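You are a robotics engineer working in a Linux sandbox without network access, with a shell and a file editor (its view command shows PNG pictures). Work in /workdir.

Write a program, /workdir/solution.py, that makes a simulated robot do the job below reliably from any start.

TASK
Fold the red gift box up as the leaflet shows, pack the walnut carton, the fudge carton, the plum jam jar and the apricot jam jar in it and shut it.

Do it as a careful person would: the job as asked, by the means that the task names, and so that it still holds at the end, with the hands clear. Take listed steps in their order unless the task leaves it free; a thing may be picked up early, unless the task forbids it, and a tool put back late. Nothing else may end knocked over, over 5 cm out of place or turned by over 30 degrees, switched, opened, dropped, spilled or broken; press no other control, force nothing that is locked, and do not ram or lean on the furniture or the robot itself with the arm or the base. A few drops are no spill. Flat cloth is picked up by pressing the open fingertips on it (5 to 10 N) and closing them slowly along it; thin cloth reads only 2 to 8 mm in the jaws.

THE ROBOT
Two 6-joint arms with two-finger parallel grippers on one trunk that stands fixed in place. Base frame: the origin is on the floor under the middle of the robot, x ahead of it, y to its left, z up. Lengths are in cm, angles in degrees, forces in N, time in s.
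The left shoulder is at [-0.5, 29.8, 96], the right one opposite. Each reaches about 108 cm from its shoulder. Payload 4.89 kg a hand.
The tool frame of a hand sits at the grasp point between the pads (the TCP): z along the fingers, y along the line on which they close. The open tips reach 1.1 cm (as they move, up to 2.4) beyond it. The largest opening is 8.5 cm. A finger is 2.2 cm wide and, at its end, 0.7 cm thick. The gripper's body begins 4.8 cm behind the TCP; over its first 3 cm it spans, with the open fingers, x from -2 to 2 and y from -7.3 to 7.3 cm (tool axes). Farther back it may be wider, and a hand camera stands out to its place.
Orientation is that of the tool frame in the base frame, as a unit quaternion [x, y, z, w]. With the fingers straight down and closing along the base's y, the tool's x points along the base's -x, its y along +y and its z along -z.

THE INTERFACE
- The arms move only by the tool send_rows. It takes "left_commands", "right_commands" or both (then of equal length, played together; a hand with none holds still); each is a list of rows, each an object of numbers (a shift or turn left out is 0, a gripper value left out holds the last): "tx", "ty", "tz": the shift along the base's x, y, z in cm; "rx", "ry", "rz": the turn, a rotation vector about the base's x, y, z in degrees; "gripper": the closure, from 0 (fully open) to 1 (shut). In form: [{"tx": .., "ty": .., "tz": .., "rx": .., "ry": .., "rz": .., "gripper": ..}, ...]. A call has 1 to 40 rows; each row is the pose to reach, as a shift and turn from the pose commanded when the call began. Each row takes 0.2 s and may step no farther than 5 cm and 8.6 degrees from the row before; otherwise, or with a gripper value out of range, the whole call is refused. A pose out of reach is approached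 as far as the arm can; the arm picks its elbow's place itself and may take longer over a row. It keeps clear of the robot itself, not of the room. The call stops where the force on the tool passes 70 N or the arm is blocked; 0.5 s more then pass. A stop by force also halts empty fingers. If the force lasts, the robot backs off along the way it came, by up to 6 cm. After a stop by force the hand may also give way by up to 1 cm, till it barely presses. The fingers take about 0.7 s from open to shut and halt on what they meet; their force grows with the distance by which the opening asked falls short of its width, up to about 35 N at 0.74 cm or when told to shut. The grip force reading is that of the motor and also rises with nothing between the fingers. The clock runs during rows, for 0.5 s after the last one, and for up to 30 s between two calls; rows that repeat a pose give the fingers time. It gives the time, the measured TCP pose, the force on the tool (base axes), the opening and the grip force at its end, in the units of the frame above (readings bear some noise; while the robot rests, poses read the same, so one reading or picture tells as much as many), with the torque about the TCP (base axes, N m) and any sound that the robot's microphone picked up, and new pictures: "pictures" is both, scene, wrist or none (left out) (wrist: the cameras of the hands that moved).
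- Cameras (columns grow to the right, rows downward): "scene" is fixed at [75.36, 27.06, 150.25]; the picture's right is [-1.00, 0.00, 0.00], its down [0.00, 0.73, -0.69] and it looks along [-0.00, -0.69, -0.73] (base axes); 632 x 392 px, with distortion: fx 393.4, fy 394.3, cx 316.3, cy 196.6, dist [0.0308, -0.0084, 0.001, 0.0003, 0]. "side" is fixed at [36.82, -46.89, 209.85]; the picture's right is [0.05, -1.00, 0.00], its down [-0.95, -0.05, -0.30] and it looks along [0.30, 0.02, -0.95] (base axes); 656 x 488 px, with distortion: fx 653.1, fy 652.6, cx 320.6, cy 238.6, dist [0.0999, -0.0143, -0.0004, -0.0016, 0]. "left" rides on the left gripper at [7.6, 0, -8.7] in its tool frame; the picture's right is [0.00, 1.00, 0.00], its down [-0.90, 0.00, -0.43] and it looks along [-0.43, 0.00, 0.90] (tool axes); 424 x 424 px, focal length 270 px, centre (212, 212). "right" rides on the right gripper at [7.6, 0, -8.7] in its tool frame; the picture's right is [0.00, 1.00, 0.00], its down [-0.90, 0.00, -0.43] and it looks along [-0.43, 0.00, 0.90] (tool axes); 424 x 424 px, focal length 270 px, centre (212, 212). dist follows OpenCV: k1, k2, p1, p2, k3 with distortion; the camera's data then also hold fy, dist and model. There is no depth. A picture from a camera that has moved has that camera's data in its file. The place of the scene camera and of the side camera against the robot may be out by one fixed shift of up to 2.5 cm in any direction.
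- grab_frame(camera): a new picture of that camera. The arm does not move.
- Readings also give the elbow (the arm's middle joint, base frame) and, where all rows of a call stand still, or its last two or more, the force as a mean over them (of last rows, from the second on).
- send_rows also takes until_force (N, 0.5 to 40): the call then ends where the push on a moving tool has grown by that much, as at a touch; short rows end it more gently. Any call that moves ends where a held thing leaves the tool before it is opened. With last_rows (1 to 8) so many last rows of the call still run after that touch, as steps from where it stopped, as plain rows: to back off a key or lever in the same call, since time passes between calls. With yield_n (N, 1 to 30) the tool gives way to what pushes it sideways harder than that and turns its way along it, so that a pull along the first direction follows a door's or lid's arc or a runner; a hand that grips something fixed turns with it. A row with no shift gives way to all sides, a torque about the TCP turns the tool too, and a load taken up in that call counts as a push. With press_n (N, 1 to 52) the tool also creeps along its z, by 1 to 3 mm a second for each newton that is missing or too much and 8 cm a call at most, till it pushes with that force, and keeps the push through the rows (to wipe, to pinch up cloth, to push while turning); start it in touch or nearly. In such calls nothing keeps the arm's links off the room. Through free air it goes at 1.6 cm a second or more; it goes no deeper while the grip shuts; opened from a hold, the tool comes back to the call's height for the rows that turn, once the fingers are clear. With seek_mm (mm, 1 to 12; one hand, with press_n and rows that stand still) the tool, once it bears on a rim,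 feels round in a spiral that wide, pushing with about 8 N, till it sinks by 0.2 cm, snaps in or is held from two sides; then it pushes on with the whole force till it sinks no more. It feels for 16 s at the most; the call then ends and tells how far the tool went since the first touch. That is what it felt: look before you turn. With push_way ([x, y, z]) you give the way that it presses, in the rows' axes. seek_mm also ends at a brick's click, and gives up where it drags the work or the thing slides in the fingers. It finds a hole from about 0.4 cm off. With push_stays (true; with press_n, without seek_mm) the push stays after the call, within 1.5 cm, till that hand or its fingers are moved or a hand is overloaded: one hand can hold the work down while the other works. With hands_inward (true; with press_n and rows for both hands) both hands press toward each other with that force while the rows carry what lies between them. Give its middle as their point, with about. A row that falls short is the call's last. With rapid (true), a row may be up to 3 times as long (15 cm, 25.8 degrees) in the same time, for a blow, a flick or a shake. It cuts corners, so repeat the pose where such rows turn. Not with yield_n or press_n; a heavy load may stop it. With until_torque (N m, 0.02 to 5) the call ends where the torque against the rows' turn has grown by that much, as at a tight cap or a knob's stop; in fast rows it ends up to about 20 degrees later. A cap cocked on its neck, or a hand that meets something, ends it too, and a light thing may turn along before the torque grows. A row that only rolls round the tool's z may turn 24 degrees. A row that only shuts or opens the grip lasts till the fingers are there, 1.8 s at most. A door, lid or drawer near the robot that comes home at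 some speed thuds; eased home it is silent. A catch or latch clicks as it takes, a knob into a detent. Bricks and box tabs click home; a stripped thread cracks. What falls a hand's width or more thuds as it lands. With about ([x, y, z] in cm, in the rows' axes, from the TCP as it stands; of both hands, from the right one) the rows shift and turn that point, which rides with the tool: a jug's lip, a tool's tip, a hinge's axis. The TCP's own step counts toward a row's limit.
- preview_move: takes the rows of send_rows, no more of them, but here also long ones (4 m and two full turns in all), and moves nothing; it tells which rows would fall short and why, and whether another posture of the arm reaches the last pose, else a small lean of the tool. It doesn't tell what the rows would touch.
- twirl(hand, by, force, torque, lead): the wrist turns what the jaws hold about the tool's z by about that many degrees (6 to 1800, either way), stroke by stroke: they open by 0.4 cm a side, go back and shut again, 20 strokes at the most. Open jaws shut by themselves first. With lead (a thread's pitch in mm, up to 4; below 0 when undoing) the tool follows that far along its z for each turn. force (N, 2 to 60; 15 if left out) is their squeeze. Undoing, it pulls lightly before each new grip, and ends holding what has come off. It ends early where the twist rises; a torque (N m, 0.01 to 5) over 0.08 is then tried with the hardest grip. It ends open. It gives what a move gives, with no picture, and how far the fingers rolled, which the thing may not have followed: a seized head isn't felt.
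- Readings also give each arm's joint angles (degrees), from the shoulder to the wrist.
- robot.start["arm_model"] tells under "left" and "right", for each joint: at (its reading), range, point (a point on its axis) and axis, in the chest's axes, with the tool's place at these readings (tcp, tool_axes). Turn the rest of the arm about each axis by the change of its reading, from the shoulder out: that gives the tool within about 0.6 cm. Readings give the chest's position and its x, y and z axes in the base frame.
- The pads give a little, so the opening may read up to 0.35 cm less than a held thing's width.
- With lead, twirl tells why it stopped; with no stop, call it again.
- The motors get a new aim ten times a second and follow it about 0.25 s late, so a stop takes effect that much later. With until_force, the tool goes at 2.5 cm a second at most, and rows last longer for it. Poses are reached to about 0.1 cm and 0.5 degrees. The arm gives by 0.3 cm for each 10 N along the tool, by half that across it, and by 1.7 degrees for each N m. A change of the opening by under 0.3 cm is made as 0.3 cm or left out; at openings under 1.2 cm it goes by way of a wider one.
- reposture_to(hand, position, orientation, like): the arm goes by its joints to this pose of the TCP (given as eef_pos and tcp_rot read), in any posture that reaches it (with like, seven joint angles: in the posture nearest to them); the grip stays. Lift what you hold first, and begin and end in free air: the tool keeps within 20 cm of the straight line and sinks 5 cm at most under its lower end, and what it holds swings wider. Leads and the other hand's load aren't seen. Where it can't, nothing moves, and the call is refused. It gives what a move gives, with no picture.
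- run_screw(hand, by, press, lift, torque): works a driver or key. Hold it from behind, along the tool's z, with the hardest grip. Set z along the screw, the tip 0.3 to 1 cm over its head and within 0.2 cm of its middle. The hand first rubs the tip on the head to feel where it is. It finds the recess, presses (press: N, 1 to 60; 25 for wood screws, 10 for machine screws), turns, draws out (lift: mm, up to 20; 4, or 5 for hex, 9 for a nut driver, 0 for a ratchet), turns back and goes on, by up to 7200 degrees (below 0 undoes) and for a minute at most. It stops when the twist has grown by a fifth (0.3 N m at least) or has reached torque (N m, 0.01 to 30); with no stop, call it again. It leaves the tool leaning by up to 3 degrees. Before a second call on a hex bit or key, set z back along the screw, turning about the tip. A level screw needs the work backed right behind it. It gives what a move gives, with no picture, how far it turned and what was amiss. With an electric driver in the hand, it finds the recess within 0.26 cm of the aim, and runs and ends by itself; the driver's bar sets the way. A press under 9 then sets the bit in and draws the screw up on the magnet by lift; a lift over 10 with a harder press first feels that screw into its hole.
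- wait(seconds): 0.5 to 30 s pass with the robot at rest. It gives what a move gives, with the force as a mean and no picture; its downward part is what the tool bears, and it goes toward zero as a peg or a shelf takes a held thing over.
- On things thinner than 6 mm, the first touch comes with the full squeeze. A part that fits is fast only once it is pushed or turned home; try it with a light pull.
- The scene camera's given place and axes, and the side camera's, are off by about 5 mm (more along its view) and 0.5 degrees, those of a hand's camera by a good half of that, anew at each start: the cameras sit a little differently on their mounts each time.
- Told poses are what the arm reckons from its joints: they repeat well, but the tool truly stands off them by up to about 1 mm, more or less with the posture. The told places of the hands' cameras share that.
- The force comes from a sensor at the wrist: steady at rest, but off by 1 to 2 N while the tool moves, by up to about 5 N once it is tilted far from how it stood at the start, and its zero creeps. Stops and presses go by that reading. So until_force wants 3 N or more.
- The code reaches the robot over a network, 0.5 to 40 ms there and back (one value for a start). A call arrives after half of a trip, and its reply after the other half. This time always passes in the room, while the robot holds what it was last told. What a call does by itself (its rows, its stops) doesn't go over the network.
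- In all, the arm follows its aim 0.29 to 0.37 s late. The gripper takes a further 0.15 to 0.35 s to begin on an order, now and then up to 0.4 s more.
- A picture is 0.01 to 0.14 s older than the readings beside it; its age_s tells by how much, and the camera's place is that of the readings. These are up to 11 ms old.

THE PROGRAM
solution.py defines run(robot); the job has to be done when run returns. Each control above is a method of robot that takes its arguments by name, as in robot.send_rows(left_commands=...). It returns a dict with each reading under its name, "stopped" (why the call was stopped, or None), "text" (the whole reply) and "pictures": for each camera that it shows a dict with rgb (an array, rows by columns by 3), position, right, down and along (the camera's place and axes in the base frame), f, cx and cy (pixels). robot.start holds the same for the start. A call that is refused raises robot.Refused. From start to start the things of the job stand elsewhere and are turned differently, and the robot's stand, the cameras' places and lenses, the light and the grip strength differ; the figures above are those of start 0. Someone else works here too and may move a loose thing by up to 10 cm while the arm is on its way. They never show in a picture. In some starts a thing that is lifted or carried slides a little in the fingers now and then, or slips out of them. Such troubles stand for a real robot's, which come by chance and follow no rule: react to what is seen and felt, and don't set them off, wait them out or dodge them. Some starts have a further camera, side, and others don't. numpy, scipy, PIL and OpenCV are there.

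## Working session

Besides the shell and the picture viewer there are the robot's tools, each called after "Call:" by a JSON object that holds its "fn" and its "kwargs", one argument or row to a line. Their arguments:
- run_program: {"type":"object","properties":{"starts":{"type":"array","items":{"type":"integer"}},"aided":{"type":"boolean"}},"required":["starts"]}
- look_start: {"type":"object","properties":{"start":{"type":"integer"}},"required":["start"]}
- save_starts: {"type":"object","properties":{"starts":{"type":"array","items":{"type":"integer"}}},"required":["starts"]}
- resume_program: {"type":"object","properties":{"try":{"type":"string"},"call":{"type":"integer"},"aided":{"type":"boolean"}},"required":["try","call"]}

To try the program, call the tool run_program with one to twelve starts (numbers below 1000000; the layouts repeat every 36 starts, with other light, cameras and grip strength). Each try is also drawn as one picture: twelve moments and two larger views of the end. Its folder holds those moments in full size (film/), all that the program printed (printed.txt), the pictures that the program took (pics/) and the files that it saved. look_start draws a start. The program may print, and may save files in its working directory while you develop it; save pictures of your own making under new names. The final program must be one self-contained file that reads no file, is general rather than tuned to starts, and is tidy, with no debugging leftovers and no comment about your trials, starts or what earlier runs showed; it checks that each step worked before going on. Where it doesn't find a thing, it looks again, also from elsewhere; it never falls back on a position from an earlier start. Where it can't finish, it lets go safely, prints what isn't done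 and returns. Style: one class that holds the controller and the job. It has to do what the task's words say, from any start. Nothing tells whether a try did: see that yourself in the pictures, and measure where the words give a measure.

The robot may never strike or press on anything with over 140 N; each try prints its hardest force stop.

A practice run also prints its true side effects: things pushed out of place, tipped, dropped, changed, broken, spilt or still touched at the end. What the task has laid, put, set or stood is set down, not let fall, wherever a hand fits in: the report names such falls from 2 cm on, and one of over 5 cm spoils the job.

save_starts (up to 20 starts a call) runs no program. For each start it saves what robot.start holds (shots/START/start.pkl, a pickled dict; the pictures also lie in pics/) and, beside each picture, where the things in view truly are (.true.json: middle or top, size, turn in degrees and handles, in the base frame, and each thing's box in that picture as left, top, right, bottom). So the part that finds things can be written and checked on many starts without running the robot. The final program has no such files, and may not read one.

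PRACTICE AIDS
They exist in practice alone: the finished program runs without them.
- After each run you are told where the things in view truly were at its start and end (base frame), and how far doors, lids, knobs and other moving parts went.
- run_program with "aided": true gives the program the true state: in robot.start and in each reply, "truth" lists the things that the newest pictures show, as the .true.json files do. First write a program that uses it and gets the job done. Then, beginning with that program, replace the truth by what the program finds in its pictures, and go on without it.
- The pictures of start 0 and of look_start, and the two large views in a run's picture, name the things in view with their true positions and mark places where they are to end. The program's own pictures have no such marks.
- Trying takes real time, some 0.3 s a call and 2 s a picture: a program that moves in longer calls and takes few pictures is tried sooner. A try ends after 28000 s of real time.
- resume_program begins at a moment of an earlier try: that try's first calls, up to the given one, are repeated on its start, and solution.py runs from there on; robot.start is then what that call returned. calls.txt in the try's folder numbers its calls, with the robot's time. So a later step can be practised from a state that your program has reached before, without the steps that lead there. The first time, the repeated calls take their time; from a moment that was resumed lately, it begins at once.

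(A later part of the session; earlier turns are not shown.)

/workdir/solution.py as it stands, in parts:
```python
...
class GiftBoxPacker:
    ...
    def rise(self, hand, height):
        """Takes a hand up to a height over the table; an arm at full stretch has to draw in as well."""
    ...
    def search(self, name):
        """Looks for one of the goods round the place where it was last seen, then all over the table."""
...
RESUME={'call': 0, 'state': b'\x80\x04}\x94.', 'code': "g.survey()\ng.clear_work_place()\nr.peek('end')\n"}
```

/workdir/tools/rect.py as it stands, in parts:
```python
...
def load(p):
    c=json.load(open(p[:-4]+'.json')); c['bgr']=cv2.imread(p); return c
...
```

Call:
{"fn": "resume_program", "kwargs": {
  "try": "088_start258",
  "call": 115,
  "aided": true
}}

```text
start 258: the program ran to its end; ended at 200 s after 39 calls; force stops 0; side effects: none; picture: runs/092_start258/film.png
truly, at the start (base frame, cm): red gift box middle [73.1, -28.2, 74.1], turned -84.0 degrees; walnut carton middle [94.4, -4.4, 75.1], turned -111.0 degrees; red gift box inside top [73.5, -28.2, 74.3], turned -84.0 degrees; fudge carton middle [87.0, -54.7, 75.1], turned -95.0 degrees; plum jam jar middle [81.7, -1.4, 76.0], turned -57.0 degrees; apricot jam jar middle [68.1, -57.8, 76.0], turned -58.0 degrees; jar lid middle [72.5, 12.0, 75.3], turned 0.0 degrees; red gift box left inner wall middle [71.0, -8.0, 74.1], turned to 0.0 degrees (shut 90.0, open 0.0); red gift box right front ear middle [65.1, -41.4, 74.1], turned to -0.0 degrees (shut 90.0, open 0.0); red gift box left wall top middle [71.4, -11.5, 74.1], turned to 0.0 degrees (shut 90.0, open 0.0); red gift box left front ear middle [62.6, -17.0, 74.1], turned to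 -0.0 degrees (shut 90.0, open 0.0); sauerkraut jar middle [77.5, 27.0, 80.2], turned -90.0 degrees; red gift box left outer wall middle [71.8, -15.2, 74.1], turned to 0.0 degrees (shut 90.0, open 0.0); airlock cap middle [83.5, 8.5, 74.8], turned 0.0 degrees; red gift box right inner wall middle [75.2, -48.5, 74.1], turned to 0.0 degrees (shut 90.0, open 0.0); red gift box right wall top middle [74.9, -44.9, 74.1], turned to 0.0 degrees (shut 90.0, open 0.0)
truly, at the end (base frame, cm): red gift box middle [73.1, -28.2, 74.1], turned -84.0 degrees; walnut carton middle [64.9, -69.0, 75.1], turned -90.0 degrees; red gift box inside top [73.5, -28.2, 74.3], turned -84.0 degrees; fudge carton middle [87.0, -54.7, 75.1], turned -95.0 degrees; plum jam jar middle [74.1, -78.0, 76.0], turned -84.0 degrees; apricot jam jar middle [65.1, -78.0, 76.0], turned -58.0 degrees; red gift box right inner wall middle [75.2, -48.5, 74.1], turned to 0.0 degrees (shut 90.0, open 0.0); red gift box right wall top middle [74.9, -44.9, 74.1], turned to 0.0 degrees (shut 90.0, open 0.0); red gift box right front ear middle [65.1, -41.4, 74.1], turned to -0.0 degrees (shut 90.0, open 0.0); red gift box right outer wall middle [74.5, -41.3, 74.1], turned to 0.0 degrees (shut 90.0, open 0.0); jar lid middle [72.5, 12.0, 75.3], turned 0.0 degrees; red gift box right back ear middle [83.7, -39.5, 74.1], turned to 0.0 degrees (shut 90.0, open 0.0); red gift box front wall middle [63.8, -29.2, 74.1], turned to 0.0 degrees (shut 90.0, open 0.0); airlock float middle [83.5, 15.5, 75.7], turned 0.0 degrees; gift box leaflet middle [106.6, -70.1, 87.3], turned -88.0 degrees; red gift box right lid wing middle [93.0, -37.4, 74.1], turned to 0.0 degrees (shut 90.0, open 0.0)
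truly, parts that move: red gift box left inner wall turns from 90 (shut) to 0 (open) degrees: 0 at the start, 0 to 0 on the way, 0 at the end; red gift box right front ear turns from 90 (shut) to 0 (open) degrees: -0 at the start, -0 to -0 on the way, -0 at the end; red gift box left wall top turns from 90 (shut) to 0 (open) degrees: 0 at the start, 0 to 0 on the way, 0 at the end; red gift box left front ear turns from 90 (shut) to 0 (open) degrees: -0 at the start, -0 to -0 on the way, -0 at the end; red gift box left outer wall turns from 90 (shut) to 0 (open) degrees: 0 at the start, 0 to 0 on the way, 0 at the end; red gift box right inner wall turns from 90 (shut) to 0 (open) degrees: 0 at the start, 0 to 0 on the way, 0 at the end; red gift box right wall top turns from 90 (shut) to 0 (open) degrees: 0 at the start, 0 to 0 on the way, 0 at the end; red gift box right outer wall turns from 90 (shut) to 0 (open) degrees: 0 at the start, 0 to 0 on the way, 0 at the end
```

```bash
cd /workdir && cut -c1-170 runs/092_start258/log.txt | tail -22; ls shots | wc -l; python3 - <<'E'
import json,glob,numpy as np,collections
P=collections.defaultdict(dict)
for f in glob.glob('shots/*/pics/*.true.json'):
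    s=int(f.split('/')[1].replace('start','')) if f.split('/')[1].replace('start','').isdigit() else f.split('/')[1]
    d=json.load(open(f))
    d=d if isinstance(d,list) else d.get('things',d)
    for t in d:
        if t['name'] in('walnut carton','fudge carton','plum jam jar','apricot jam jar','red gift box'):
            P[t['name']][s]=t.get('centre',t.get('middle'))
for n,v in P.items():
    a=np.array(list(v.values())); print(n,len(a),a.min(0),a.max(0))
E
```

```text
#14 165s > clear_work_place
#14 165s > put_aside walnut carton
#14 165s > pick walnut carton 14
#18 165s > draw_closer walnut carton
#20 170s   .  r[13] [99.76 -0.49 87.99] F[ 0.5 -1.5  0.7] g0.0 
#21 171s   .  r[4] [99.85 -0.52 79.13] F[ 1.1 -0.9  0.7] g0.0 
#22 173s   . {'press_n': 5} r[7] [99.85 -0.55 78.72] F[ 0.8 -1.2  4.2] g0.0 
#23 177s   . {'press_n': 5} r[15] [93.38 -3.1  78.71] F[3.1 0.5 5.5] g0.0 
#24 178s   .  r[2] [93.33 -3.2  79.17] F[ 0.7 -1.2  0.2] g0.0 
#26 179s   .  r[3] [93.34 -3.18 87.97] F[ 0.8 -1.2  0.2] g0.0 
#28 181s   .  r[6] [94.53 -2.93 88.03] F[ 0.2 -1.2  0.1] g8.53 
#29 182s   .  r[2] [94.52 -2.94 87.76] F[ 0.2 -0.9  0.6] g8.53 
#30 182s SPOT walnut carton [96.23 -3.28 -8.55] ([96.1, -3.2, 75.1], -8.0, 0)
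#31 184s   .  r[3] [95.5  -3.12 80.48] F[-0.3 -1.1  1. ] g7.24 
#32 186s   . {'until_force': 6} r[1] [95.47 -3.11 76.95] F[ 0.3 -1.1  0.3] g7.24 
#33 188s   .  r[1] [95.47 -3.11 76.97] F[ 0.2 -1.2  0.3] g4.49 
#34 195s   .  r[33] [ 64.27 -69.01  78.21] F[ 0.6 -0.4 -0.4] g4.49 
#35 197s   . {'until_force': 4} r[5] [ 64.27 -68.98  76.99] F[-0.3 -0.8  1.5] g4.49 STOP stopped in row 5 (right hand): the force on the tool changed by as much as was as
#36 198s   .  r[1] [ 64.27 -68.98  76.99] F[-0.4 -0.6  0.1] g7.17 
#37 199s   .  r[2] [ 64.25 -69.    77.63] F[-0.1 -0.6 -0.1] g7.17 
#38 200s   .  r[2] [ 64.24 -69.    83.97] F[-0.2 -1.   0. ] g7.17 
#39 200s PEEK end ([73.1, -28.2, 74.1], 6.0, 0) fw=0.0 rbe=0.0 rfe=-0.0 riw=0.0 rw=0.0 row=0.0 rr=0.0
36
red gift box 36 [ 72.4 -35.4  74.1] [ 80.  -25.3  74.1]
walnut carton 36 [ 84.5 -18.1  75.1] [103.   -1.8  75.1]
fudge carton 36 [ 82.4 -59.4  75.1] [ 92.4 -47.6  75.1]
plum jam jar 36 [ 64.5 -12.   76. ] [90.1  2.1 76. ]
apricot jam jar 36 [ 64.9 -65.4  76. ] [ 88.5 -51.3  76. ]
```

```bash
cd /workdir
python3 tools/build.py final && awk 'length>120{print FILENAME": "FNR": "length}' solution.py; wc -l solution.py; cp solution.py dev/final_093.py; rm -rf dev/src_093; cp -r src dev/src_093
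```

```text
unused: set()
1300 solution.py
```

Call:
{"fn": "run_program", "kwargs": {
  "starts": [255,258]
}}

```text
start 255: the program ran to its end; ended at 964 s after 546 calls; force stops 0; side effects: none; picture: runs/093_start255/film.png
truly, at the start (base frame, cm): red gift box middle [80.0, -30.9, 74.1], turned -91.0 degrees; walnut carton middle [101.9, -11.8, 75.1], turned -87.0 degrees; red gift box inside top [80.4, -30.9, 74.3], turned -91.0 degrees; fudge carton middle [91.0, -53.1, 75.1], turned -90.0 degrees; plum jam jar middle [70.9, -0.2, 76.0], turned -69.0 degrees; apricot jam jar middle [73.4, -59.3, 76.0], turned -103.0 degrees; red gift box right front ear middle [70.6, -43.0, 74.1], turned to -0.0 degrees (shut 90.0, open 0.0); red gift box right wall top middle [79.8, -47.7, 74.1], turned to 0.0 degrees (shut 90.0, open 0.0); red gift box right outer wall middle [79.9, -44.0, 74.1], turned to 0.0 degrees (shut 90.0, open 0.0); red gift box right inner wall middle [79.8, -51.2, 74.1], turned to 0.0 degrees (shut 90.0, open 0.0); red gift box front wall middle [70.6, -30.8, 74.1], turned to 0.0 degrees (shut 90.0, open 0.0); jar lid middle [72.5, 12.0, 75.3], turned 0.0 degrees; red gift box right back ear middle [89.2, -43.2, 74.1], turned to 0.0 degrees (shut 90.0, open 0.0); red gift box left front ear middle [70.8, -18.5, 74.1], turned to -0.0 degrees (shut 90.0, open 0.0); red gift box back wall middle [89.5, -31.0, 74.1], turned to -0.0 degrees (shut 90.0, open 0.0); red gift box left inner wall middle [80.2, -10.5, 74.1], turned to 0.0 degrees (shut 90.0, open 0.0)
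truly, at the end (base frame, cm): red gift box middle [73.3, -22.1, 74.1], turned -90.0 degrees; walnut carton middle [73.2, -16.8, 75.4], turned -89.0 degrees; red gift box inside top [73.7, -22.1, 74.3], turned -90.0 degrees; fudge carton middle [73.5, -27.4, 75.4], turned -91.0 degrees; plum jam jar middle [76.6, -22.1, 76.3], turned -99.0 degrees; apricot jam jar middle [70.9, -22.1, 76.3], turned -102.0 degrees; jar lid middle [72.5, 12.0, 75.3], turned 0.0 degrees; red gift box right wall top middle [73.4, -31.6, 80.8], turned to 88.9 degrees (shut 90.0, open 0.0); red gift box right outer wall middle [73.4, -31.9, 77.5], turned to 89.6 degrees (shut 90.0, open 0.0); red gift box right lid wing middle [73.4, -30.8, 78.1], turned to 89.1 degrees (shut 90.0, open 0.0); red gift box right inner wall middle [73.4, -31.2, 77.5], turned to 90.5 degrees (shut 90.0, open 0.0); red gift box right back ear middle [76.7, -31.6, 77.3], turned to 89.6 degrees (shut 90.0, open 0.0); airlock float middle [83.5, 15.5, 75.7], turned 0.0 degrees; red gift box lid middle [73.4, -22.1, 80.5], turned to 91.1 degrees (shut 90.0, open 0.0); red gift box front wall middle [67.1, -22.1, 77.4], turned to 89.3 degrees (shut 90.0, open 0.0); red gift box tuck flap middle [67.4, -22.1, 77.3], turned to 88.5 degrees (shut 90.0, open 0.0)
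truly, parts that move: red gift box right front ear turns from 90 (shut) to 0 (open) degrees: -0 at the start, -0 to 109.8 on the way, 89.5 at the end; red gift box right wall top turns from 90 (shut) to 0 (open) degrees: 0 at the start, 0 to 99.4 on the way, 88.9 at the end; red gift box right outer wall turns from 90 (shut) to 0 (open) degrees: 0 at the start, 0 to 102 on the way, 89.6 at the end; red gift box right inner wall turns from 90 (shut) to 0 (open) degrees: 0 at the start, 0 to 107.1 on the way, 90.5 at the end; red gift box front wall turns from 90 (shut) to 0 (open) degrees: 0 at the start, 0 to 105.4 on the way, 89.3 at the end; red gift box right back ear turns from 90 (shut) to 0 (open) degrees: 0 at the start, 0 to 109.4 on the way, 89.6 at the end; red gift box left front ear turns from 90 (shut) to 0 (open) degrees: -0 at the start, -0 to 110.2 on the way, 89.5 at the end; red gift box back wall turns from 90 (shut) to 0 (open) degrees: -0 at the start, -0 to 91.2 on the way, 91.1 at the end
The gift box is folded, packed and shut.

start 258: the program ran to its end; ended at 970 s after 523 calls; force stops 0; side effects: none; picture: runs/093_start258/film.png
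truly, at the start (base frame, cm): red gift box middle [73.1, -28.2, 74.1], turned -84.0 degrees; walnut carton middle [94.4, -4.4, 75.1], turned -111.0 degrees; red gift box inside top [73.5, -28.2, 74.3], turned -84.0 degrees; fudge carton middle [87.0, -54.7, 75.1], turned -95.0 degrees; plum jam jar middle [81.7, -1.4, 76.0], turned -57.0 degrees; apricot jam jar middle [68.1, -57.8, 76.0], turned -58.0 degrees; jar lid middle [72.5, 12.0, 75.3], turned 0.0 degrees; red gift box left inner wall middle [71.0, -8.0, 74.1], turned to 0.0 degrees (shut 90.0, open 0.0); red gift box right front ear middle [65.1, -41.4, 74.1], turned to -0.0 degrees (shut 90.0, open 0.0); red gift box left wall top middle [71.4, -11.5, 74.1], turned to 0.0 degrees (shut 90.0, open 0.0); red gift box left front ear middle [62.6, -17.0, 74.1], turned to -0.0 degrees (shut 90.0, open 0.0); sauerkraut jar middle [77.5, 27.0, 80.2], turned -90.0 degrees; red gift box left outer wall middle [71.8, -15.2, 74.1], turned to 0.0 degrees (shut 90.0, open 0.0); airlock cap middle [83.5, 8.5, 74.8], turned 0.0 degrees; red gift box right inner wall middle [75.2, -48.5, 74.1], turned to 0.0 degrees (shut 90.0, open 0.0); red gift box right wall top middle [74.9, -44.9, 74.1], turned to 0.0 degrees (shut 90.0, open 0.0)
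truly, at the end (base frame, cm): red gift box middle [73.2, -22.2, 74.1], turned -90.0 degrees; walnut carton middle [73.3, -17.1, 75.4], turned -89.0 degrees; red gift box inside top [73.6, -22.2, 74.3], turned -90.0 degrees; fudge carton middle [73.8, -27.4, 75.4], turned -91.0 degrees; plum jam jar middle [76.7, -22.3, 76.3], turned -84.0 degrees; apricot jam jar middle [71.1, -22.2, 76.3], turned -58.0 degrees; jar lid middle [72.5, 12.0, 75.3], turned 0.0 degrees; red gift box right wall top middle [73.2, -31.7, 80.7], turned to 91.2 degrees (shut 90.0, open 0.0); red gift box right front ear middle [69.8, -31.7, 77.4], turned to 89.5 degrees (shut 90.0, open 0.0); red gift box right outer wall middle [73.2, -32.0, 77.5], turned to 89.6 degrees (shut 90.0, open 0.0); red gift box right lid wing middle [73.3, -30.9, 78.1], turned to 89.1 degrees (shut 90.0, open 0.0); red gift box right inner wall middle [73.2, -31.3, 77.5], turned to 88.2 degrees (shut 90.0, open 0.0); red gift box right back ear middle [76.6, -31.7, 77.3], turned to 89.6 degrees (shut 90.0, open 0.0); airlock float middle [83.5, 15.5, 75.7], turned 0.0 degrees; red gift box lid middle [73.2, -22.2, 80.5], turned to 91.2 degrees (shut 90.0, open 0.0); red gift box front wall middle [67.0, -22.2, 77.4], turned to 89.3 degrees (shut 90.0, open 0.0)
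truly, parts that move: red gift box left inner wall turns from 90 (shut) to 0 (open) degrees: 0 at the start, -0.2 to 104.4 on the way, 85.9 at the end; red gift box right front ear turns from 90 (shut) to 0 (open) degrees: -0 at the start, -0 to 110.1 on the way, 89.5 at the end; red gift box left wall top turns from 90 (shut) to 0 (open) degrees: 0 at the start, -0.1 to 99.4 on the way, 94.5 at the end; red gift box left front ear turns from 90 (shut) to 0 (open) degrees: -0 at the start, -0 to 135.5 on the way, 89.5 at the end; red gift box left outer wall turns from 90 (shut) to 0 (open) degrees: 0 at the start, -0.1 to 110.6 on the way, 89.6 at the end; red gift box right inner wall turns from 90 (shut) to 0 (open) degrees: 0 at the start, 0 to 111.1 on the way, 88.2 at the end; red gift box right wall top turns from 90 (shut) to 0 (open) degrees: 0 at the start, -0.1 to 99.2 on the way, 91.2 at the end; red gift box right outer wall turns from 90 (shut) to 0 (open) degrees: 0 at the start, 0 to 102.1 on the way, 89.6 at the end
The gift box is folded, packed and shut.
```

```bash
cd /workdir; ls runs/093_start255; head -3 runs/093_start255/calls.txt | cut -c1-250; for r in 087_start249 087_start253 088_start254 088_start257 088_start259 088_start261 088_start265; do echo "== $r"; grep -n -i -E "passed|over 70|70 N|overload|limit" runs/$r/calls.txt | cut -c1-260 | head -3; done; sed -n 108,135p runs/093_start255/calls.txt | cut -c1-150
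```

```text
calls.txt
film
film.png
pics
printed.txt
solution.py
1 1.4 s send_rows
2 3.4 s send_rows
3 3.5 s grab_frame
== 087_start249
== 087_start253
== 088_start254
== 088_start257
== 088_start259
== 088_start261
== 088_start265
108 177.8 s wait
109 180.1 s send_rows
110 181.3 s send_rows
111 182.1 s send_rows
112 183.5 s send_rows
113 186.7 s send_rows
114 186.7 s grab_frame
115 186.7 s grab_frame
116 190.1 s send_rows
117 192.2 s send_rows
118 194.2 s send_rows
119 198.0 s send_rows
120 199.6 s send_rows
121 200.6 s send_rows
122 201.6 s send_rows
123 202.6 s send_rows
124 203.6 s send_rows
125 204.6 s send_rows
126 208.7 s send_rows
127 209.6 s send_rows
128 210.6 s send_rows
129 211.6 s send_rows
130 212.9 s send_rows
131 213.7 s send_rows
132 214.9 s send_rows
133 216.8 s send_rows
134 217.8 s send_rows
135 220.8 s send_rows
```

```bash
cd /workdir && grep -l -E "STOP.*(passed|70)" runs/*/log.txt | head -20; for f in $(grep -l -E "STOP.*(passed|70 N)" runs/*/log.txt | tail -6); do echo "== $f"; grep -m1 -B9 -A1 -E "STOP.*(passed|70 N)" $f | cut -c1-230; done
```

```text
runs/038_start3/log.txt
runs/039_start3/log.txt
runs/058_start27/log.txt
runs/062_start110/log.txt
runs/063_start200/log.txt
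runs/063_start208/log.txt
runs/064_start200/log.txt
runs/068_start213/log.txt
runs/080_start120/log.txt
runs/080_start121/log.txt
== runs/063_start200/log.txt
#68 117s   .  r[8] [ 57.27 -17.89  87.97] F[ 0.2 -0.1 -0.2] g0.0 (lF[-7.  5. 42.]) 
#69 118s   .  r[5] [ 57.3 -17.9  76.4] F[0.2 0.5 0.3] g0.0 (lF[-7.  4. 42.]) 
#70 119s   .  r[2] [ 57.51 -17.96  76.36] F[0.4 0.1 0.1] g0.0 (lF[-7.  5. 42.]) 
#71 120s   .  r[2] [ 57.78 -17.94  76.42] F[-0.3  0.3  0.2] g0.0 (lF[-7.  5. 42.]) 
#72 122s   .  r[2] [ 57.86 -17.98  76.39] F[-3.7  1.5  1.1] g0.0 (lF[-6.  5. 42.]) 
#73 122s   .  r[2] [ 57.88 -17.98  76.39] F[-9.  -0.5  3.3] g0.0 (lF[-6.  5. 42.]) 
#74 124s   .  r[2] [ 57.89 -17.98  76.4 ] F[-11.4   0.5   4.3] g0.0 (lF[-6.  4. 41.]) 
#75 125s   .  r[2] [ 57.9  -17.98  76.4 ] F[-11.4   0.9   3.8] g0.0 (lF[-6.  4. 41.]) 
#76 126s   .  r[2] [ 57.93 -17.97  76.41] F[-13.9   1.3   4.9] g0.0 (lF[-6.  4. 41.]) 
#77 127s   .  r[20] [ 58.06 -17.99  76.85] F[0.2 0.1 0.3] g0.0 STOP stopped in row 4 (left hand): the force on the tool passed its limit at 70 N (the readings
#77 127s !! lift_front_wall the arm met something
== runs/063_start208/log.txt
#68 116s   .  r[7] [ 58.28 -18.23  88.06] F[0.1 0.5 0. ] g0.0 (lF[-6.  1. 42.]) 
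#69 117s   .  r[5] [ 58.3  -18.25  76.41] F[-0.7  0.8  0.6] g0.0 (lF[-6.  1. 42.]) 
#70 118s   .  r[2] [ 58.48 -18.32  76.38] F[-0.7  0.8 -0.2] g0.0 (lF[-6.  1. 42.]) 
#71 119s   .  r[2] [ 58.75 -18.38  76.43] F[-0.6  0.   0.6] g0.0 (lF[-6.  2. 42.]) 
#72 120s   .  r[2] [ 58.8  -18.38  76.41] F[-5.1  1.1  1.2] g0.0 (lF[-6.  1. 42.]) 
#73 121s   .  r[2] [ 58.81 -18.36  76.4 ] F[-10.    2.    2.6] g0.0 (lF[-6.  1. 42.]) 
#74 122s   .  r[2] [ 58.82 -18.35  76.41] F[-12.6   0.7   3.1] g0.0 (lF[-6.  1. 42.]) 
#75 123s   .  r[2] [ 58.83 -18.35  76.41] F[-12.3   0.5   2.8] g0.0 (lF[-5.  1. 42.]) 
#76 124s   .  r[2] [ 58.84 -18.35  76.41] F[-14.1   2.8   3.3] g0.0 (lF[-5.  1. 42.]) 
#77 128s   .  r[20] [ 60.65 -18.72  79.78] F[-2.3  0.5  1.5] g0.0 STOP stopped in row 19 (left hand): the force on the tool passed its limit at 70 N (the reading
#77 128s !! lift_front_wall the arm met something
== runs/064_start200/log.txt
right_contact_force: [-13.9, 1.3, 4.9]
right_moment: [-0.08, 0.19, 0.0]
right_finger_gap: 0.0
right_grasp_force: 17.6
right_joint angles: [11.3, 32.0, 0.0, 111.1, 142.3, 90.0, 18.9]
right_elbow: [28.0, -36.9, 132.01]
right joints allow a turn about the tool's z of: [150.0, -190.0]
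chest position: [-0.13, 0.03, 95.99]
chest axes: [[1.0, 0.0, 0.0016], [0.0, 1.0, -0.0004], [-0.0016, 0.0004, 1.0]]
#77 127s   .  r[6] [ 58.12 -18.01  76.61] F[-0.1 -0.1  0.8] g0.0 STOP stopped in row 3 (left hand): the force on the tool passed its limit at 70 N (the readings
#77 127s time: 126.8
== runs/068_start213/log.txt
#79 132s   . {'press_n': 42, 'push_stays': True} l[7] [ 76.74 -19.08  76.58] F[-7.6  1.4 41.4] g4.6 
#80 135s   .  r[7] [ 57.41 -20.8   88.05] F[0.5 0.5 0.1] g0.0 (lF[-7.  1. 41.]) 
#81 137s   .  r[5] [ 57.44 -20.85  76.46] F[ 1.3 -0.1  0.4] g0.0 (lF[-7.  1. 41.]) 
#82 138s   .  r[2] [ 57.68 -20.79  76.43] F[ 0.6 -0.4 -0.1] g0.0 (lF[-7.  1. 41.]) 
#83 139s   .  r[2] [ 57.92 -20.81  76.38] F[0.7 0.  0.2] g0.0 (lF[-7.  1. 42.]) 
#84 140s   .  r[2] [ 58.   -20.77  76.42] F[-2.8  0.7  0.4] g0.0 (lF[-7.  1. 42.]) 
#85 141s   .  r[2] [ 58.02 -20.77  76.42] F[-8.9 -1.2  2.9] g0.0 (lF[-6.  1. 41.]) 
#86 142s   .  r[2] [ 58.03 -20.77  76.42] F[-8.7 -1.   3. ] g0.0 (lF[-6.  1. 41.]) 
#87 143s   .  r[2] [ 58.04 -20.76  76.43] F[-11.6  -0.7   3.2] g0.0 (lF[-6.  1. 41.]) 
#88 145s   .  r[22] [ 58.62 -20.74  78.25] F[ 0.9 -0.1  0.1] g0.0 STOP stopped in row 6 (left hand): the force on the tool passed its limit at 70 N (the readings
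#88 145s !! lift_front_wall the arm met something
== runs/080_start120/log.txt
#191 313s   .  l[2] [64.71 -9.38 96.06] F[-0.2 -0.3 -0.2] g0.0 
#192 314s   .  r[2] [ 69.17 -27.76  95.92] F[ 0.8 -0.5 -1. ] g4.22 
#193 317s   .  l[12] [ 68.14  -7.64 103.25] F[-0.7 -0.5 -1.1] g8.51 r[12] [ 68.06 -38.88 103.16] F[ 0.5 -0.5  0.2] g8.51 
#195 317s SEE 0.98 [ 68.03 -23.39   0.08] ([67.9, -23.2], 0.0) fw=62/60 lfe=62/60 lbe=65/63 liw=13/13
#195 317s > lift_inner_wall right
#196 321s   .  l[12] [ 68.55 -18.97  93.05] F[-0.8 -0.2 -1.4] g4.29 
#197 323s   .  l[7] [ 68.52 -18.97  77.18] F[-1.3 -0.5 -1.3] g4.29 
#198 325s   . {'press_n': 42, 'push_stays': True} l[7] [ 68.64 -18.94  76.6 ] F[-8.4  2.8 41.9] g4.55 
#199 329s   .  r[12] [ 68.07 -48.37  87.98] F[0.2 0.  0.1] g0.0 (lF[-8.  2. 42.]) 
#200 331s   .  r[5] [ 68.03 -48.46  76.48] F[-0.8  0.6  4.2] g0.0 STOP stopped in row 5 (right hand): the force on the tool passed its limit at 70 N (the reading
#200 331s !! lift_inner_wall the arm met something
== runs/080_start121/log.txt
#74 119s   .  l[14] [ 74.64 -19.46  92.96] F[ 0.3 -0.9 -0.1] g0.0 
#75 121s   .  l[7] [ 74.69 -19.44  77.32] F[ 0.1 -1.2 -0.2] g0.0 
#76 123s   . {'press_n': 42, 'push_stays': True} l[7] [ 74.66 -19.42  76.82] F[-11.9   4.1  41.8] g0.0 
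#77 126s   .  r[7] [ 57.48 -21.82  88.03] F[-0.1  0.1  0.4] g0.0 (lF[-11.   4.  42.]) 
#78 128s   .  r[5] [ 57.52 -21.78  76.43] F[0.  0.1 0.5] g0.0 (lF[-11.   3.  41.]) 
#79 129s   .  r[2] [ 57.7  -21.7   76.41] F[0.1 0.2 0.7] g0.0 (lF[-11.   4.  42.]) 
#80 130s   .  r[2] [ 58.   -21.68  76.39] F[-0.1  0.1 -0.1] g0.0 (lF[-11.   3.  42.]) 
#81 131s   .  r[2] [ 58.06 -21.69  76.46] F[-3.2  1.2  0.4] g0.0 (lF[-11.   3.  42.]) 
#82 132s   .  r[2] [ 58.08 -21.69  76.45] F[-7.9 -0.6  2. ] g0.0 (lF[-10.   3.  41.]) 
#83 133s   .  r[2] [ 58.26 -21.72  76.39] F[-0.6  0.4  0.3] g0.0 STOP stopped in row 2 (left hand): the force on the tool passed its limit at 70 N (the readings
#83 133s !! lift_front_wall the arm met something
```

```bash
cd /workdir && for r in 058_start27 062_start110 063_start200 063_start208 068_start213 080_start121; do f=runs/$r/log.txt; echo "== $f"; n=$(grep -n -m1 -E "STOP.*(passed|70 N)" $f | cut -d: -f1); head -$n $f | grep -E "SEE|press_n': 4" | tail -2 | cut -c1-170; sed -n "${n}p" $f | cut -c1-150; tail -n +$n $f | sed -n 2,7p | cut -c1-120;  tail -n +$n $f | grep -m1 SEE | cut -c1-150; done; sed -n 1,60p runs/064_start200/log.txt | grep -v -E "^right_|^chest|^right joints" | cut -c1-330 | tail -32
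```

```text
== runs/058_start27/log.txt
#276 510s SEE 0.94 [ 68.43 -23.27  -1.22] ([68.6, -23.3], -1.0) fw=55/53 bw=40/39 lfe=61/59 lbe=64/62 liw=16/14 rfe=69/67 rbe=65/63 row=57/58 riw=16/15
#279 519s   . {'press_n': 40, 'push_stays': True} r[7] [ 67.33 -26.33  76.85] F[ 0.4 -1.   1.1] g0.17 STOP stopped in row 7 (right hand): the force on the tool passed its
#279 519s   . {'press_n': 40, 'push_stays': True} r[7] [ 67.33 -26.33  76.85] F[ 0.4 -1.   1.1] g0.17 STOP stopped in row 7 (right hand): the force on
#279 519s !! crease_outer_wall the arm met something
#279 519s > let_go
#280 520s   .  l[1] [ 68.39  -7.73 103.21] F[-1.4 -1.  -0.2] g8.51 
#281 521s   .  l[2] [ 68.37  -7.75 104.73] F[-1.4 -1.  -0.4] g8.51 
#282 523s   .  l[10] [ 54.99  25.02 103.99] F[-0.5  0.  -0.3] g8.51 
#283 525s   .  r[1] [ 67.34 -26.39  76.83] F[ 0.2 -1.5  0.7] g2.44 
#289 534s SEE 0.94 [ 68.13 -23.26  -1.71] ([68.2, -23.3], -2.0) fw=55 bw=39 lfe=61/59 lbe=64/62 liw=16/14 rfe=65/66 rbe=65/63 row=57/57 riw=17/15
== runs/062_start110/log.txt
#62 105s SEE 0.92 [ 72.69 -24.96  -8.9 ] ([72.7, -24.9], -9.0)
#65 114s   . {'press_n': 42, 'push_stays': True} l[7] [ 78.26 -21.16  76.73] F[-5.8  4.8 41.7] g4.56 
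#73 128s   .  r[20] [ 61.56 -19.56  79.81] F[-0.8  0.3 -0.9] g0.0 (lF[-2.  2.  8.]) STOP stopped in row 19 (left hand): the force on the tool passed i
#73 128s !! lift_front_wall the arm met something
#73 128s > let_go
#74 130s   .  r[1] [ 61.44 -19.54  79.91] F[0.3 0.3 0.2] g1.48 
#75 131s   .  r[2] [ 61.32 -19.52  80.64] F[ 0.6  0.3 -0.1] g1.48 
#76 133s   .  r[6] [ 61.29 -19.53 101.95] F[ 0.1  0.  -0.3] g1.48 
#77 136s   .  r[10] [ 58.01 -55.07 104.  ] F[0.4 0.8 0. ] g8.5 
#84 147s SEE 0.95 [ 73.76 -25.24  -8.98] ([73.8, -25.2], -9.0) fw=26 lw=3
== runs/063_start200/log.txt
#64 106s SEE 0.95 [ 71.02 -23.3   -7.52] 
#67 114s   . {'press_n': 42, 'push_stays': True} l[7] [ 76.57 -19.46  76.68] F[-7.2  5.1 41.9] g4.59 
#77 127s   .  r[20] [ 58.06 -17.99  76.85] F[0.2 0.1 0.3] g0.0 STOP stopped in row 4 (left hand): the force on the tool passed its limit at 70 N (the 
#77 127s !! lift_front_wall the arm met something
#77 127s > let_go
#78 129s   .  r[1] [ 57.94 -17.95  76.86] F[ 0.1  0.2 -0.2] g1.5 
#79 130s   .  r[2] [ 57.87 -17.91  77.48] F[ 0.1  0.1 -0.3] g1.5 
#80 132s   .  r[7] [ 57.83 -17.93 102.09] F[-0.2  0.3 -0.5] g1.5 
#81 135s   .  r[11] [ 57.96 -55.   104.05] F[0.2 0.2 0.2] g8.47 
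#88 145s SEE 0.95 [ 71.42 -23.31  -7.77] 
== runs/063_start208/log.txt
#64 104s SEE 0.96 [ 71.61 -24.35 -10.94] 
#67 112s   . {'press_n': 42, 'push_stays': True} l[7] [ 77.3  -20.78  76.61] F[-6.3  1.6 42.1] g4.75 
#77 128s   .  r[20] [ 60.65 -18.72  79.78] F[-2.3  0.5  1.5] g0.0 STOP stopped in row 19 (left hand): the force on the tool passed its limit at 70 N (
#77 128s !! lift_front_wall the arm met something
#77 128s > let_go
#78 131s   .  r[1] [ 60.66 -18.73  79.92] F[-0.5  0.9  0.1] g1.61 
#79 132s   .  r[2] [ 60.63 -18.71  80.66] F[-0.8  0.6 -1. ] g1.61 
#80 134s   .  r[6] [ 60.59 -18.75 101.97] F[ 0.  -0.1  0. ] g1.61 
#81 137s   .  r[11] [ 57.94 -55.03 104.02] F[-1.3  1.2  0.3] g8.51 
#88 148s SEE 0.95 [ 72.69 -24.66 -10.97]  fw=30
== runs/068_start213/log.txt
#76 124s SEE 0.96 [ 71.8  -23.87   1.7 ] 
#79 132s   . {'press_n': 42, 'push_stays': True} l[7] [ 76.74 -19.08  76.58] F[-7.6  1.4 41.4] g4.6 
#88 145s   .  r[22] [ 58.62 -20.74  78.25] F[ 0.9 -0.1  0.1] g0.0 STOP stopped in row 6 (left hand): the force on the tool passed its limit at 70 N (t
#88 145s !! lift_front_wall the arm met something
#88 145s > let_go
#89 147s   .  r[1] [ 58.53 -20.71  78.27] F[ 1.3 -0.1  0.4] g1.47 
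#90 148s   .  r[2] [ 58.5  -20.72  78.91] F[ 0.8  0.1 -1.1] g1.47 
#91 150s   .  r[6] [ 58.46 -20.71 102.01] F[ 0.6  0.2 -0.3] g1.47 
#92 152s   .  r[10] [ 57.95 -55.   103.99] F[ 0.7  0.  -0.4] g8.47 
#101 166s SEE 0.94 [ 72.22 -23.88   1.52]  fw=16 lfe=-6 rfe=-6
== runs/080_start121/log.txt
#73 116s SEE 0.95 [ 71.93 -24.29   3.76] ([72.1, -24.3], 4.0)
#76 123s   . {'press_n': 42, 'push_stays': True} l[7] [ 74.66 -19.42  76.82] F[-11.9   4.1  41.8] g0.0 
#83 133s   .  r[2] [ 58.26 -21.72  76.39] F[-0.6  0.4  0.3] g0.0 STOP stopped in row 2 (left hand): the force on the tool passed its limit at 70 N (th
#83 133s !! lift_front_wall the arm met something
#83 133s > let_go
#84 135s   .  r[1] [ 58.09 -21.66  76.47] F[-0.1  0.5  0. ] g1.48 
#85 136s   .  r[2] [ 57.94 -21.63  77.14] F[ 0.3  0.3 -0.4] g1.48 
#86 138s   .  r[7] [ 57.86 -21.65 102.  ] F[ 0.1  0.2 -0.6] g1.48 
#87 140s   .  r[10] [ 57.97 -55.01 103.98] F[0.3 0.5 0.1] g8.47 
#94 151s SEE 0.95 [ 72.18 -24.4    3.98] ([72.2, -24.4], 4.0)
#76 0s time: 125.7
left_eef_pos: [76.59, -19.44, 76.66]
left_tcp_rot: [0.683, 0.681, -0.19, 0.187]
left_contact_force: [-5.5, 4.2, 41.2]
left_still pressing with: 42
left_moment: [-0.19, 0.68, -0.02]
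left_finger_gap: 4.56
left_grasp_force: 10.2
left_joint angles: [25.7, 69.2, 0.0, 45.3, 128.8, 62.3, -60.9]
left_elbow: [41.5, 24.09, 111.1]
#77 127s   .  r[6] [ 58.12 -18.01  76.61] F[-0.1 -0.1  0.8] g0.0 STOP stopped in row 3 (left hand): the force on the tool passed its limit at 70 N (the readings
#77 127s time: 126.8
left_eef_pos: [76.73, -19.42, 76.8]
left_tcp_rot: [0.681, 0.68, -0.191, 0.191]
left_contact_force: [0.5, 3.2, 2.4]
left_moment: [-0.21, 0.03, -0.03]
left_finger_gap: 4.15
left_grasp_force: 0.6
left_joint angles: [25.6, 68.9, 0.0, 45.7, 129.3, 62.1, -60.8]
left_elbow: [41.49, 24.19, 111.29]
stops so far: 1, the hardest at 70 N
stopped in row 3 (left hand): the force on the tool passed its limit at 70 N (the readings are from after the stop); the commanded pose is now the measured one
#80 127s PEEK a ([71.4, -23.3, 74.1], -8.0, 0) bw=0.0 fw=0.8 lbe=0.1 lfe=0.0 liw=-0.1 lw=0.1 low=0.6 lr=-0.1 lid=0.0 rfe=0.0
```

```bash
cd /workdir && ls -d runs/06[4-9]* runs/07* | tr '\n' ' '; echo; for r in 064_start200 065*; do d=$(ls -d runs/$r | head -1); echo "== $d"; python3 - "$d" <<'E'
import sys,re,ast
s=open(sys.argv[1]+'/solution.py').read()
m=re.search(r'^RESUME=(.*)$',s,re.M)
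if m: d=ast.literal_eval(m.group(1)); print(d['call'],d['code'])
E
done; cut -c1-200 runs/065*/log.txt | head -30
```

```text
runs/064_start200 runs/065_start208 runs/066_start204 runs/067_start204 runs/068_start202 runs/068_start207 runs/068_start212 runs/068_start213 runs/068_start214 runs/068_start215 runs/068_start216 runs/068_start217 runs/069_start202 runs/070_start202 runs/071_start213 runs/072_start218 runs/072_start219 runs/072_start220 runs/072_start221 runs/072_start222 runs/072_start223 runs/072_start224 runs/072_start225 runs/072_start226 runs/072_start227 runs/072_start228 runs/072_start229 runs/073_start222 runs/073_start226 runs/073_start228 runs/074_start226 runs/075_start226 runs/076_start226 runs/077_start222 runs/078_start222 runs/079_start226 
== runs/064_start200
76 g.pressing={LEFT:42}; self=g; hand=RIGHT
self.aims[RIGHT]=self.pushed_for(RIGHT)
outward=self.box_axes()@vec(-1,0,0); start=self.aims[hand][0]; radius=6.55
def arc(angle, bite, radius=radius, start=start, outward=outward):
    along, up = (radius - bite) * heading(angle)
    return start + (along - radius) * outward + up * Z
r.log(self.reply['text'])
try:
    self.move(hand,*[(arc(*p),) for p in [(4, 0.05), (10, 0.1), (17, 0.17), (24, 0.22), (30, 0.27), (30, 0.27)]])
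except RuntimeError: pass
r.log(self.reply['text'])
r.peek('a',cams=('scene','left','right'))
== runs/065_start208
64 self=g
self.hold(LEFT, 5, 3.5, tilt=30)
r.peek('held',cams=('left','scene'))
outward=self.box_axes()@vec(-1,0,0); hand=RIGHT; radius=6.55
edge=self.at(-12.7,3.5,TIP)
self.travel(hand, edge + (FINGER + 0.5) * outward, tool_axes(-Z, np.cross(outward, Z)), SHUT)
self.bear_on(hand, -outward, 14, 1.6)
start=self.aims[hand][0]
def arc(angle, bite, radius=radius, start=start, outward=outward):
    along, up = (radius - bite) * heading(angle)
    return start + (along - radius) * outward + up * Z
lift = [(4, 0.05), (10, 0.1), (17, 0.17), (24, 0.22), (30, 0.27), (30, 0.27), (30, -0.8), (12, -0.8), (1, -0.8)]
push = [(1, -0.8), (1, 0.1), (1, 0.1), (8, 0.2), (16, 0.25), (24, 0.3), (32, 0.3)]
way=[arc(*p) for p in lift+push]
way+=list(np.linspace(way[-1],arc(102,1.2),9)[1:])
for p in way:
    self.move(hand,(p,))
    q=self.reply; r.log('L',q['left_eef_pos'],q['left_contact_force'],q['left_moment'],q['left_finger_gap'],q['left_grasp_force'])
r.peek('end',cams=('left','scene'))
#65 107s   .  l[15] [ 77.15 -20.72  93.01] F[-0.4 -1.5 -0.6] g4.25 
#66 109s   .  l[7] [ 77.18 -20.74  77.16] F[-0.4 -1.1 -0.1] g4.25 
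#67 112s   . {'press_n': 42, 'push_stays': True} l[7] [ 77.27 -20.74  76.63] F[-7.3  2.9 41. ] g4.64 
#69 112s PEEK held ([71.7, -24.3, 74.1], -11.0, 0) bw=0.0 fw=0.1 lbe=0.0 lfe=0.0 liw=0.0 lw=0.2 low=0.0 lr=0.0 lid=-0.0 rbe=0.0
#70 115s   .  r[7] [ 58.25 -18.22  88.05] F[-0.2  0.2  0.3] g0.0 (lF[-7.  3. 41.]) 
#71 116s   .  r[5] [ 58.3  -18.2   76.39] F[-0.2 -0.1  0.6] g0.0 (lF[-7.  3. 41.]) 
#72 118s   .  r[2] [ 58.49 -18.25  76.45] F[-1.   0.9  0.2] g0.0 (lF[-7.  3. 41.]) 
#73 118s   .  r[2] [ 58.71 -18.31  76.42] F[-0.7  0.7  0.1] g0.0 (lF[-7.  3. 41.]) 
#74 120s   .  r[2] [ 58.82 -18.27  76.42] F[-3.9  2.1  1.4] g0.0 (lF[-7.  3. 41.]) 
#75 121s   .  r[2] [ 58.84 -18.27  76.43] F[-9.9  2.   3.2] g0.0 (lF[-6.  2. 41.]) 
#76 122s   .  r[2] [ 58.85 -18.27  76.43] F[-9.9  1.9  3.4] g0.0 (lF[-6.  2. 41.]) 
#77 123s   .  r[2] [ 58.87 -18.31  76.42] F[-13.5   2.7   3.9] g0.0 (lF[-6.  2. 40.]) 
#78 123s   .  r[1] [ 58.92 -18.34  76.69] F[-12.7   2.8  -0.3] g0.0 (lF[-5.  2. 40.]) 
#78 123s L [77.32, -20.76, 76.64] [-5.1, 1.7, 40.5] [0.0, 0.5, 0.01] 4.6 9.9
#79 124s   .  r[1] [ 59.01 -18.36  77.36] F[-13.2   2.   -1.4] g0.0 (lF[-5.  1. 41.]) 
#79 124s L [77.35, -20.77, 76.65] [-4.7, 1.3, 40.8] [0.04, 0.49, 0.0] 4.6 9.6
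#80 125s   .  r[1] [ 59.21 -18.38  78.1 ] F[-13.9   1.9  -1.3] g0.0 (lF[-4.  1. 40.]) 
#80 125s L [77.37, -20.79, 76.65] [-4.2, 0.8, 40.5] [0.01, 0.38, 0.05] 4.6 9.3
#81 126s   .  r[1] [ 59.55 -18.46  78.88] F[-14.6   3.6   1.6] g0.0 (lF[-3.  0. 40.]) 
#81 126s L [77.39, -20.81, 76.65] [-3.4, 0.5, 40.5] [-0.01, 0.26, 0.13] 4.6 9.5
#82 127s   .  r[1] [ 59.86 -18.5   79.58] F[-15.4   2.9   2.4] g0.0 (lF[-3.  0. 40.]) 
#82 127s L [77.4, -20.81, 76.65] [-3.3, 0.0, 39.9] [0.0, 0.2, 0.14] 4.6 10.2
#83 128s   .  r[1] [ 59.87 -18.5   79.59] F[-15.3   2.8   2.7] g0.0 (lF[-3.  0. 40.]) 
#83 128s L [77.4, -20.81, 76.65] [-3.4, 0.0, 40.0] [-0.01, 0.2, 0.17] 4.6 9.7
#84 128s   .  r[1] [ 59.43 -18.46  80.05] F[-0.1  0.5  0.2] g0.0 (lF[-4.  1. 41.]) 
#84 128s L [77.4, -20.82, 76.65] [-4.4, 0.8, 40.6] [0.01, 0.22, 0.13] 4.6 9.6
#85 129s   .  r[1] [ 58.65 -18.26  77.96] F[-0.8  0.8  0.4] g0.0 (lF[-5.  0. 41.]) 
#85 129s L [77.4, -20.82, 76.64] [-4.7, 0.4, 40.9] [0.02, 0.18, 0.18] 4.6 10.2
#86 130s   .  r[1] [ 58.47 -18.23  76.51] F[-0.5  0.4  0.9] g0.0 (lF[-4.  0. 41.]) 
#86 130s L [77.4, -20.82, 76.64] [-4.5, 0.5, 40.8] [0.0, 0.21, 0.2] 4.6 9.7
```

```bash
cd /workdir
cmp solution.py dev/final_093.py && echo same
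```

```text
same
```

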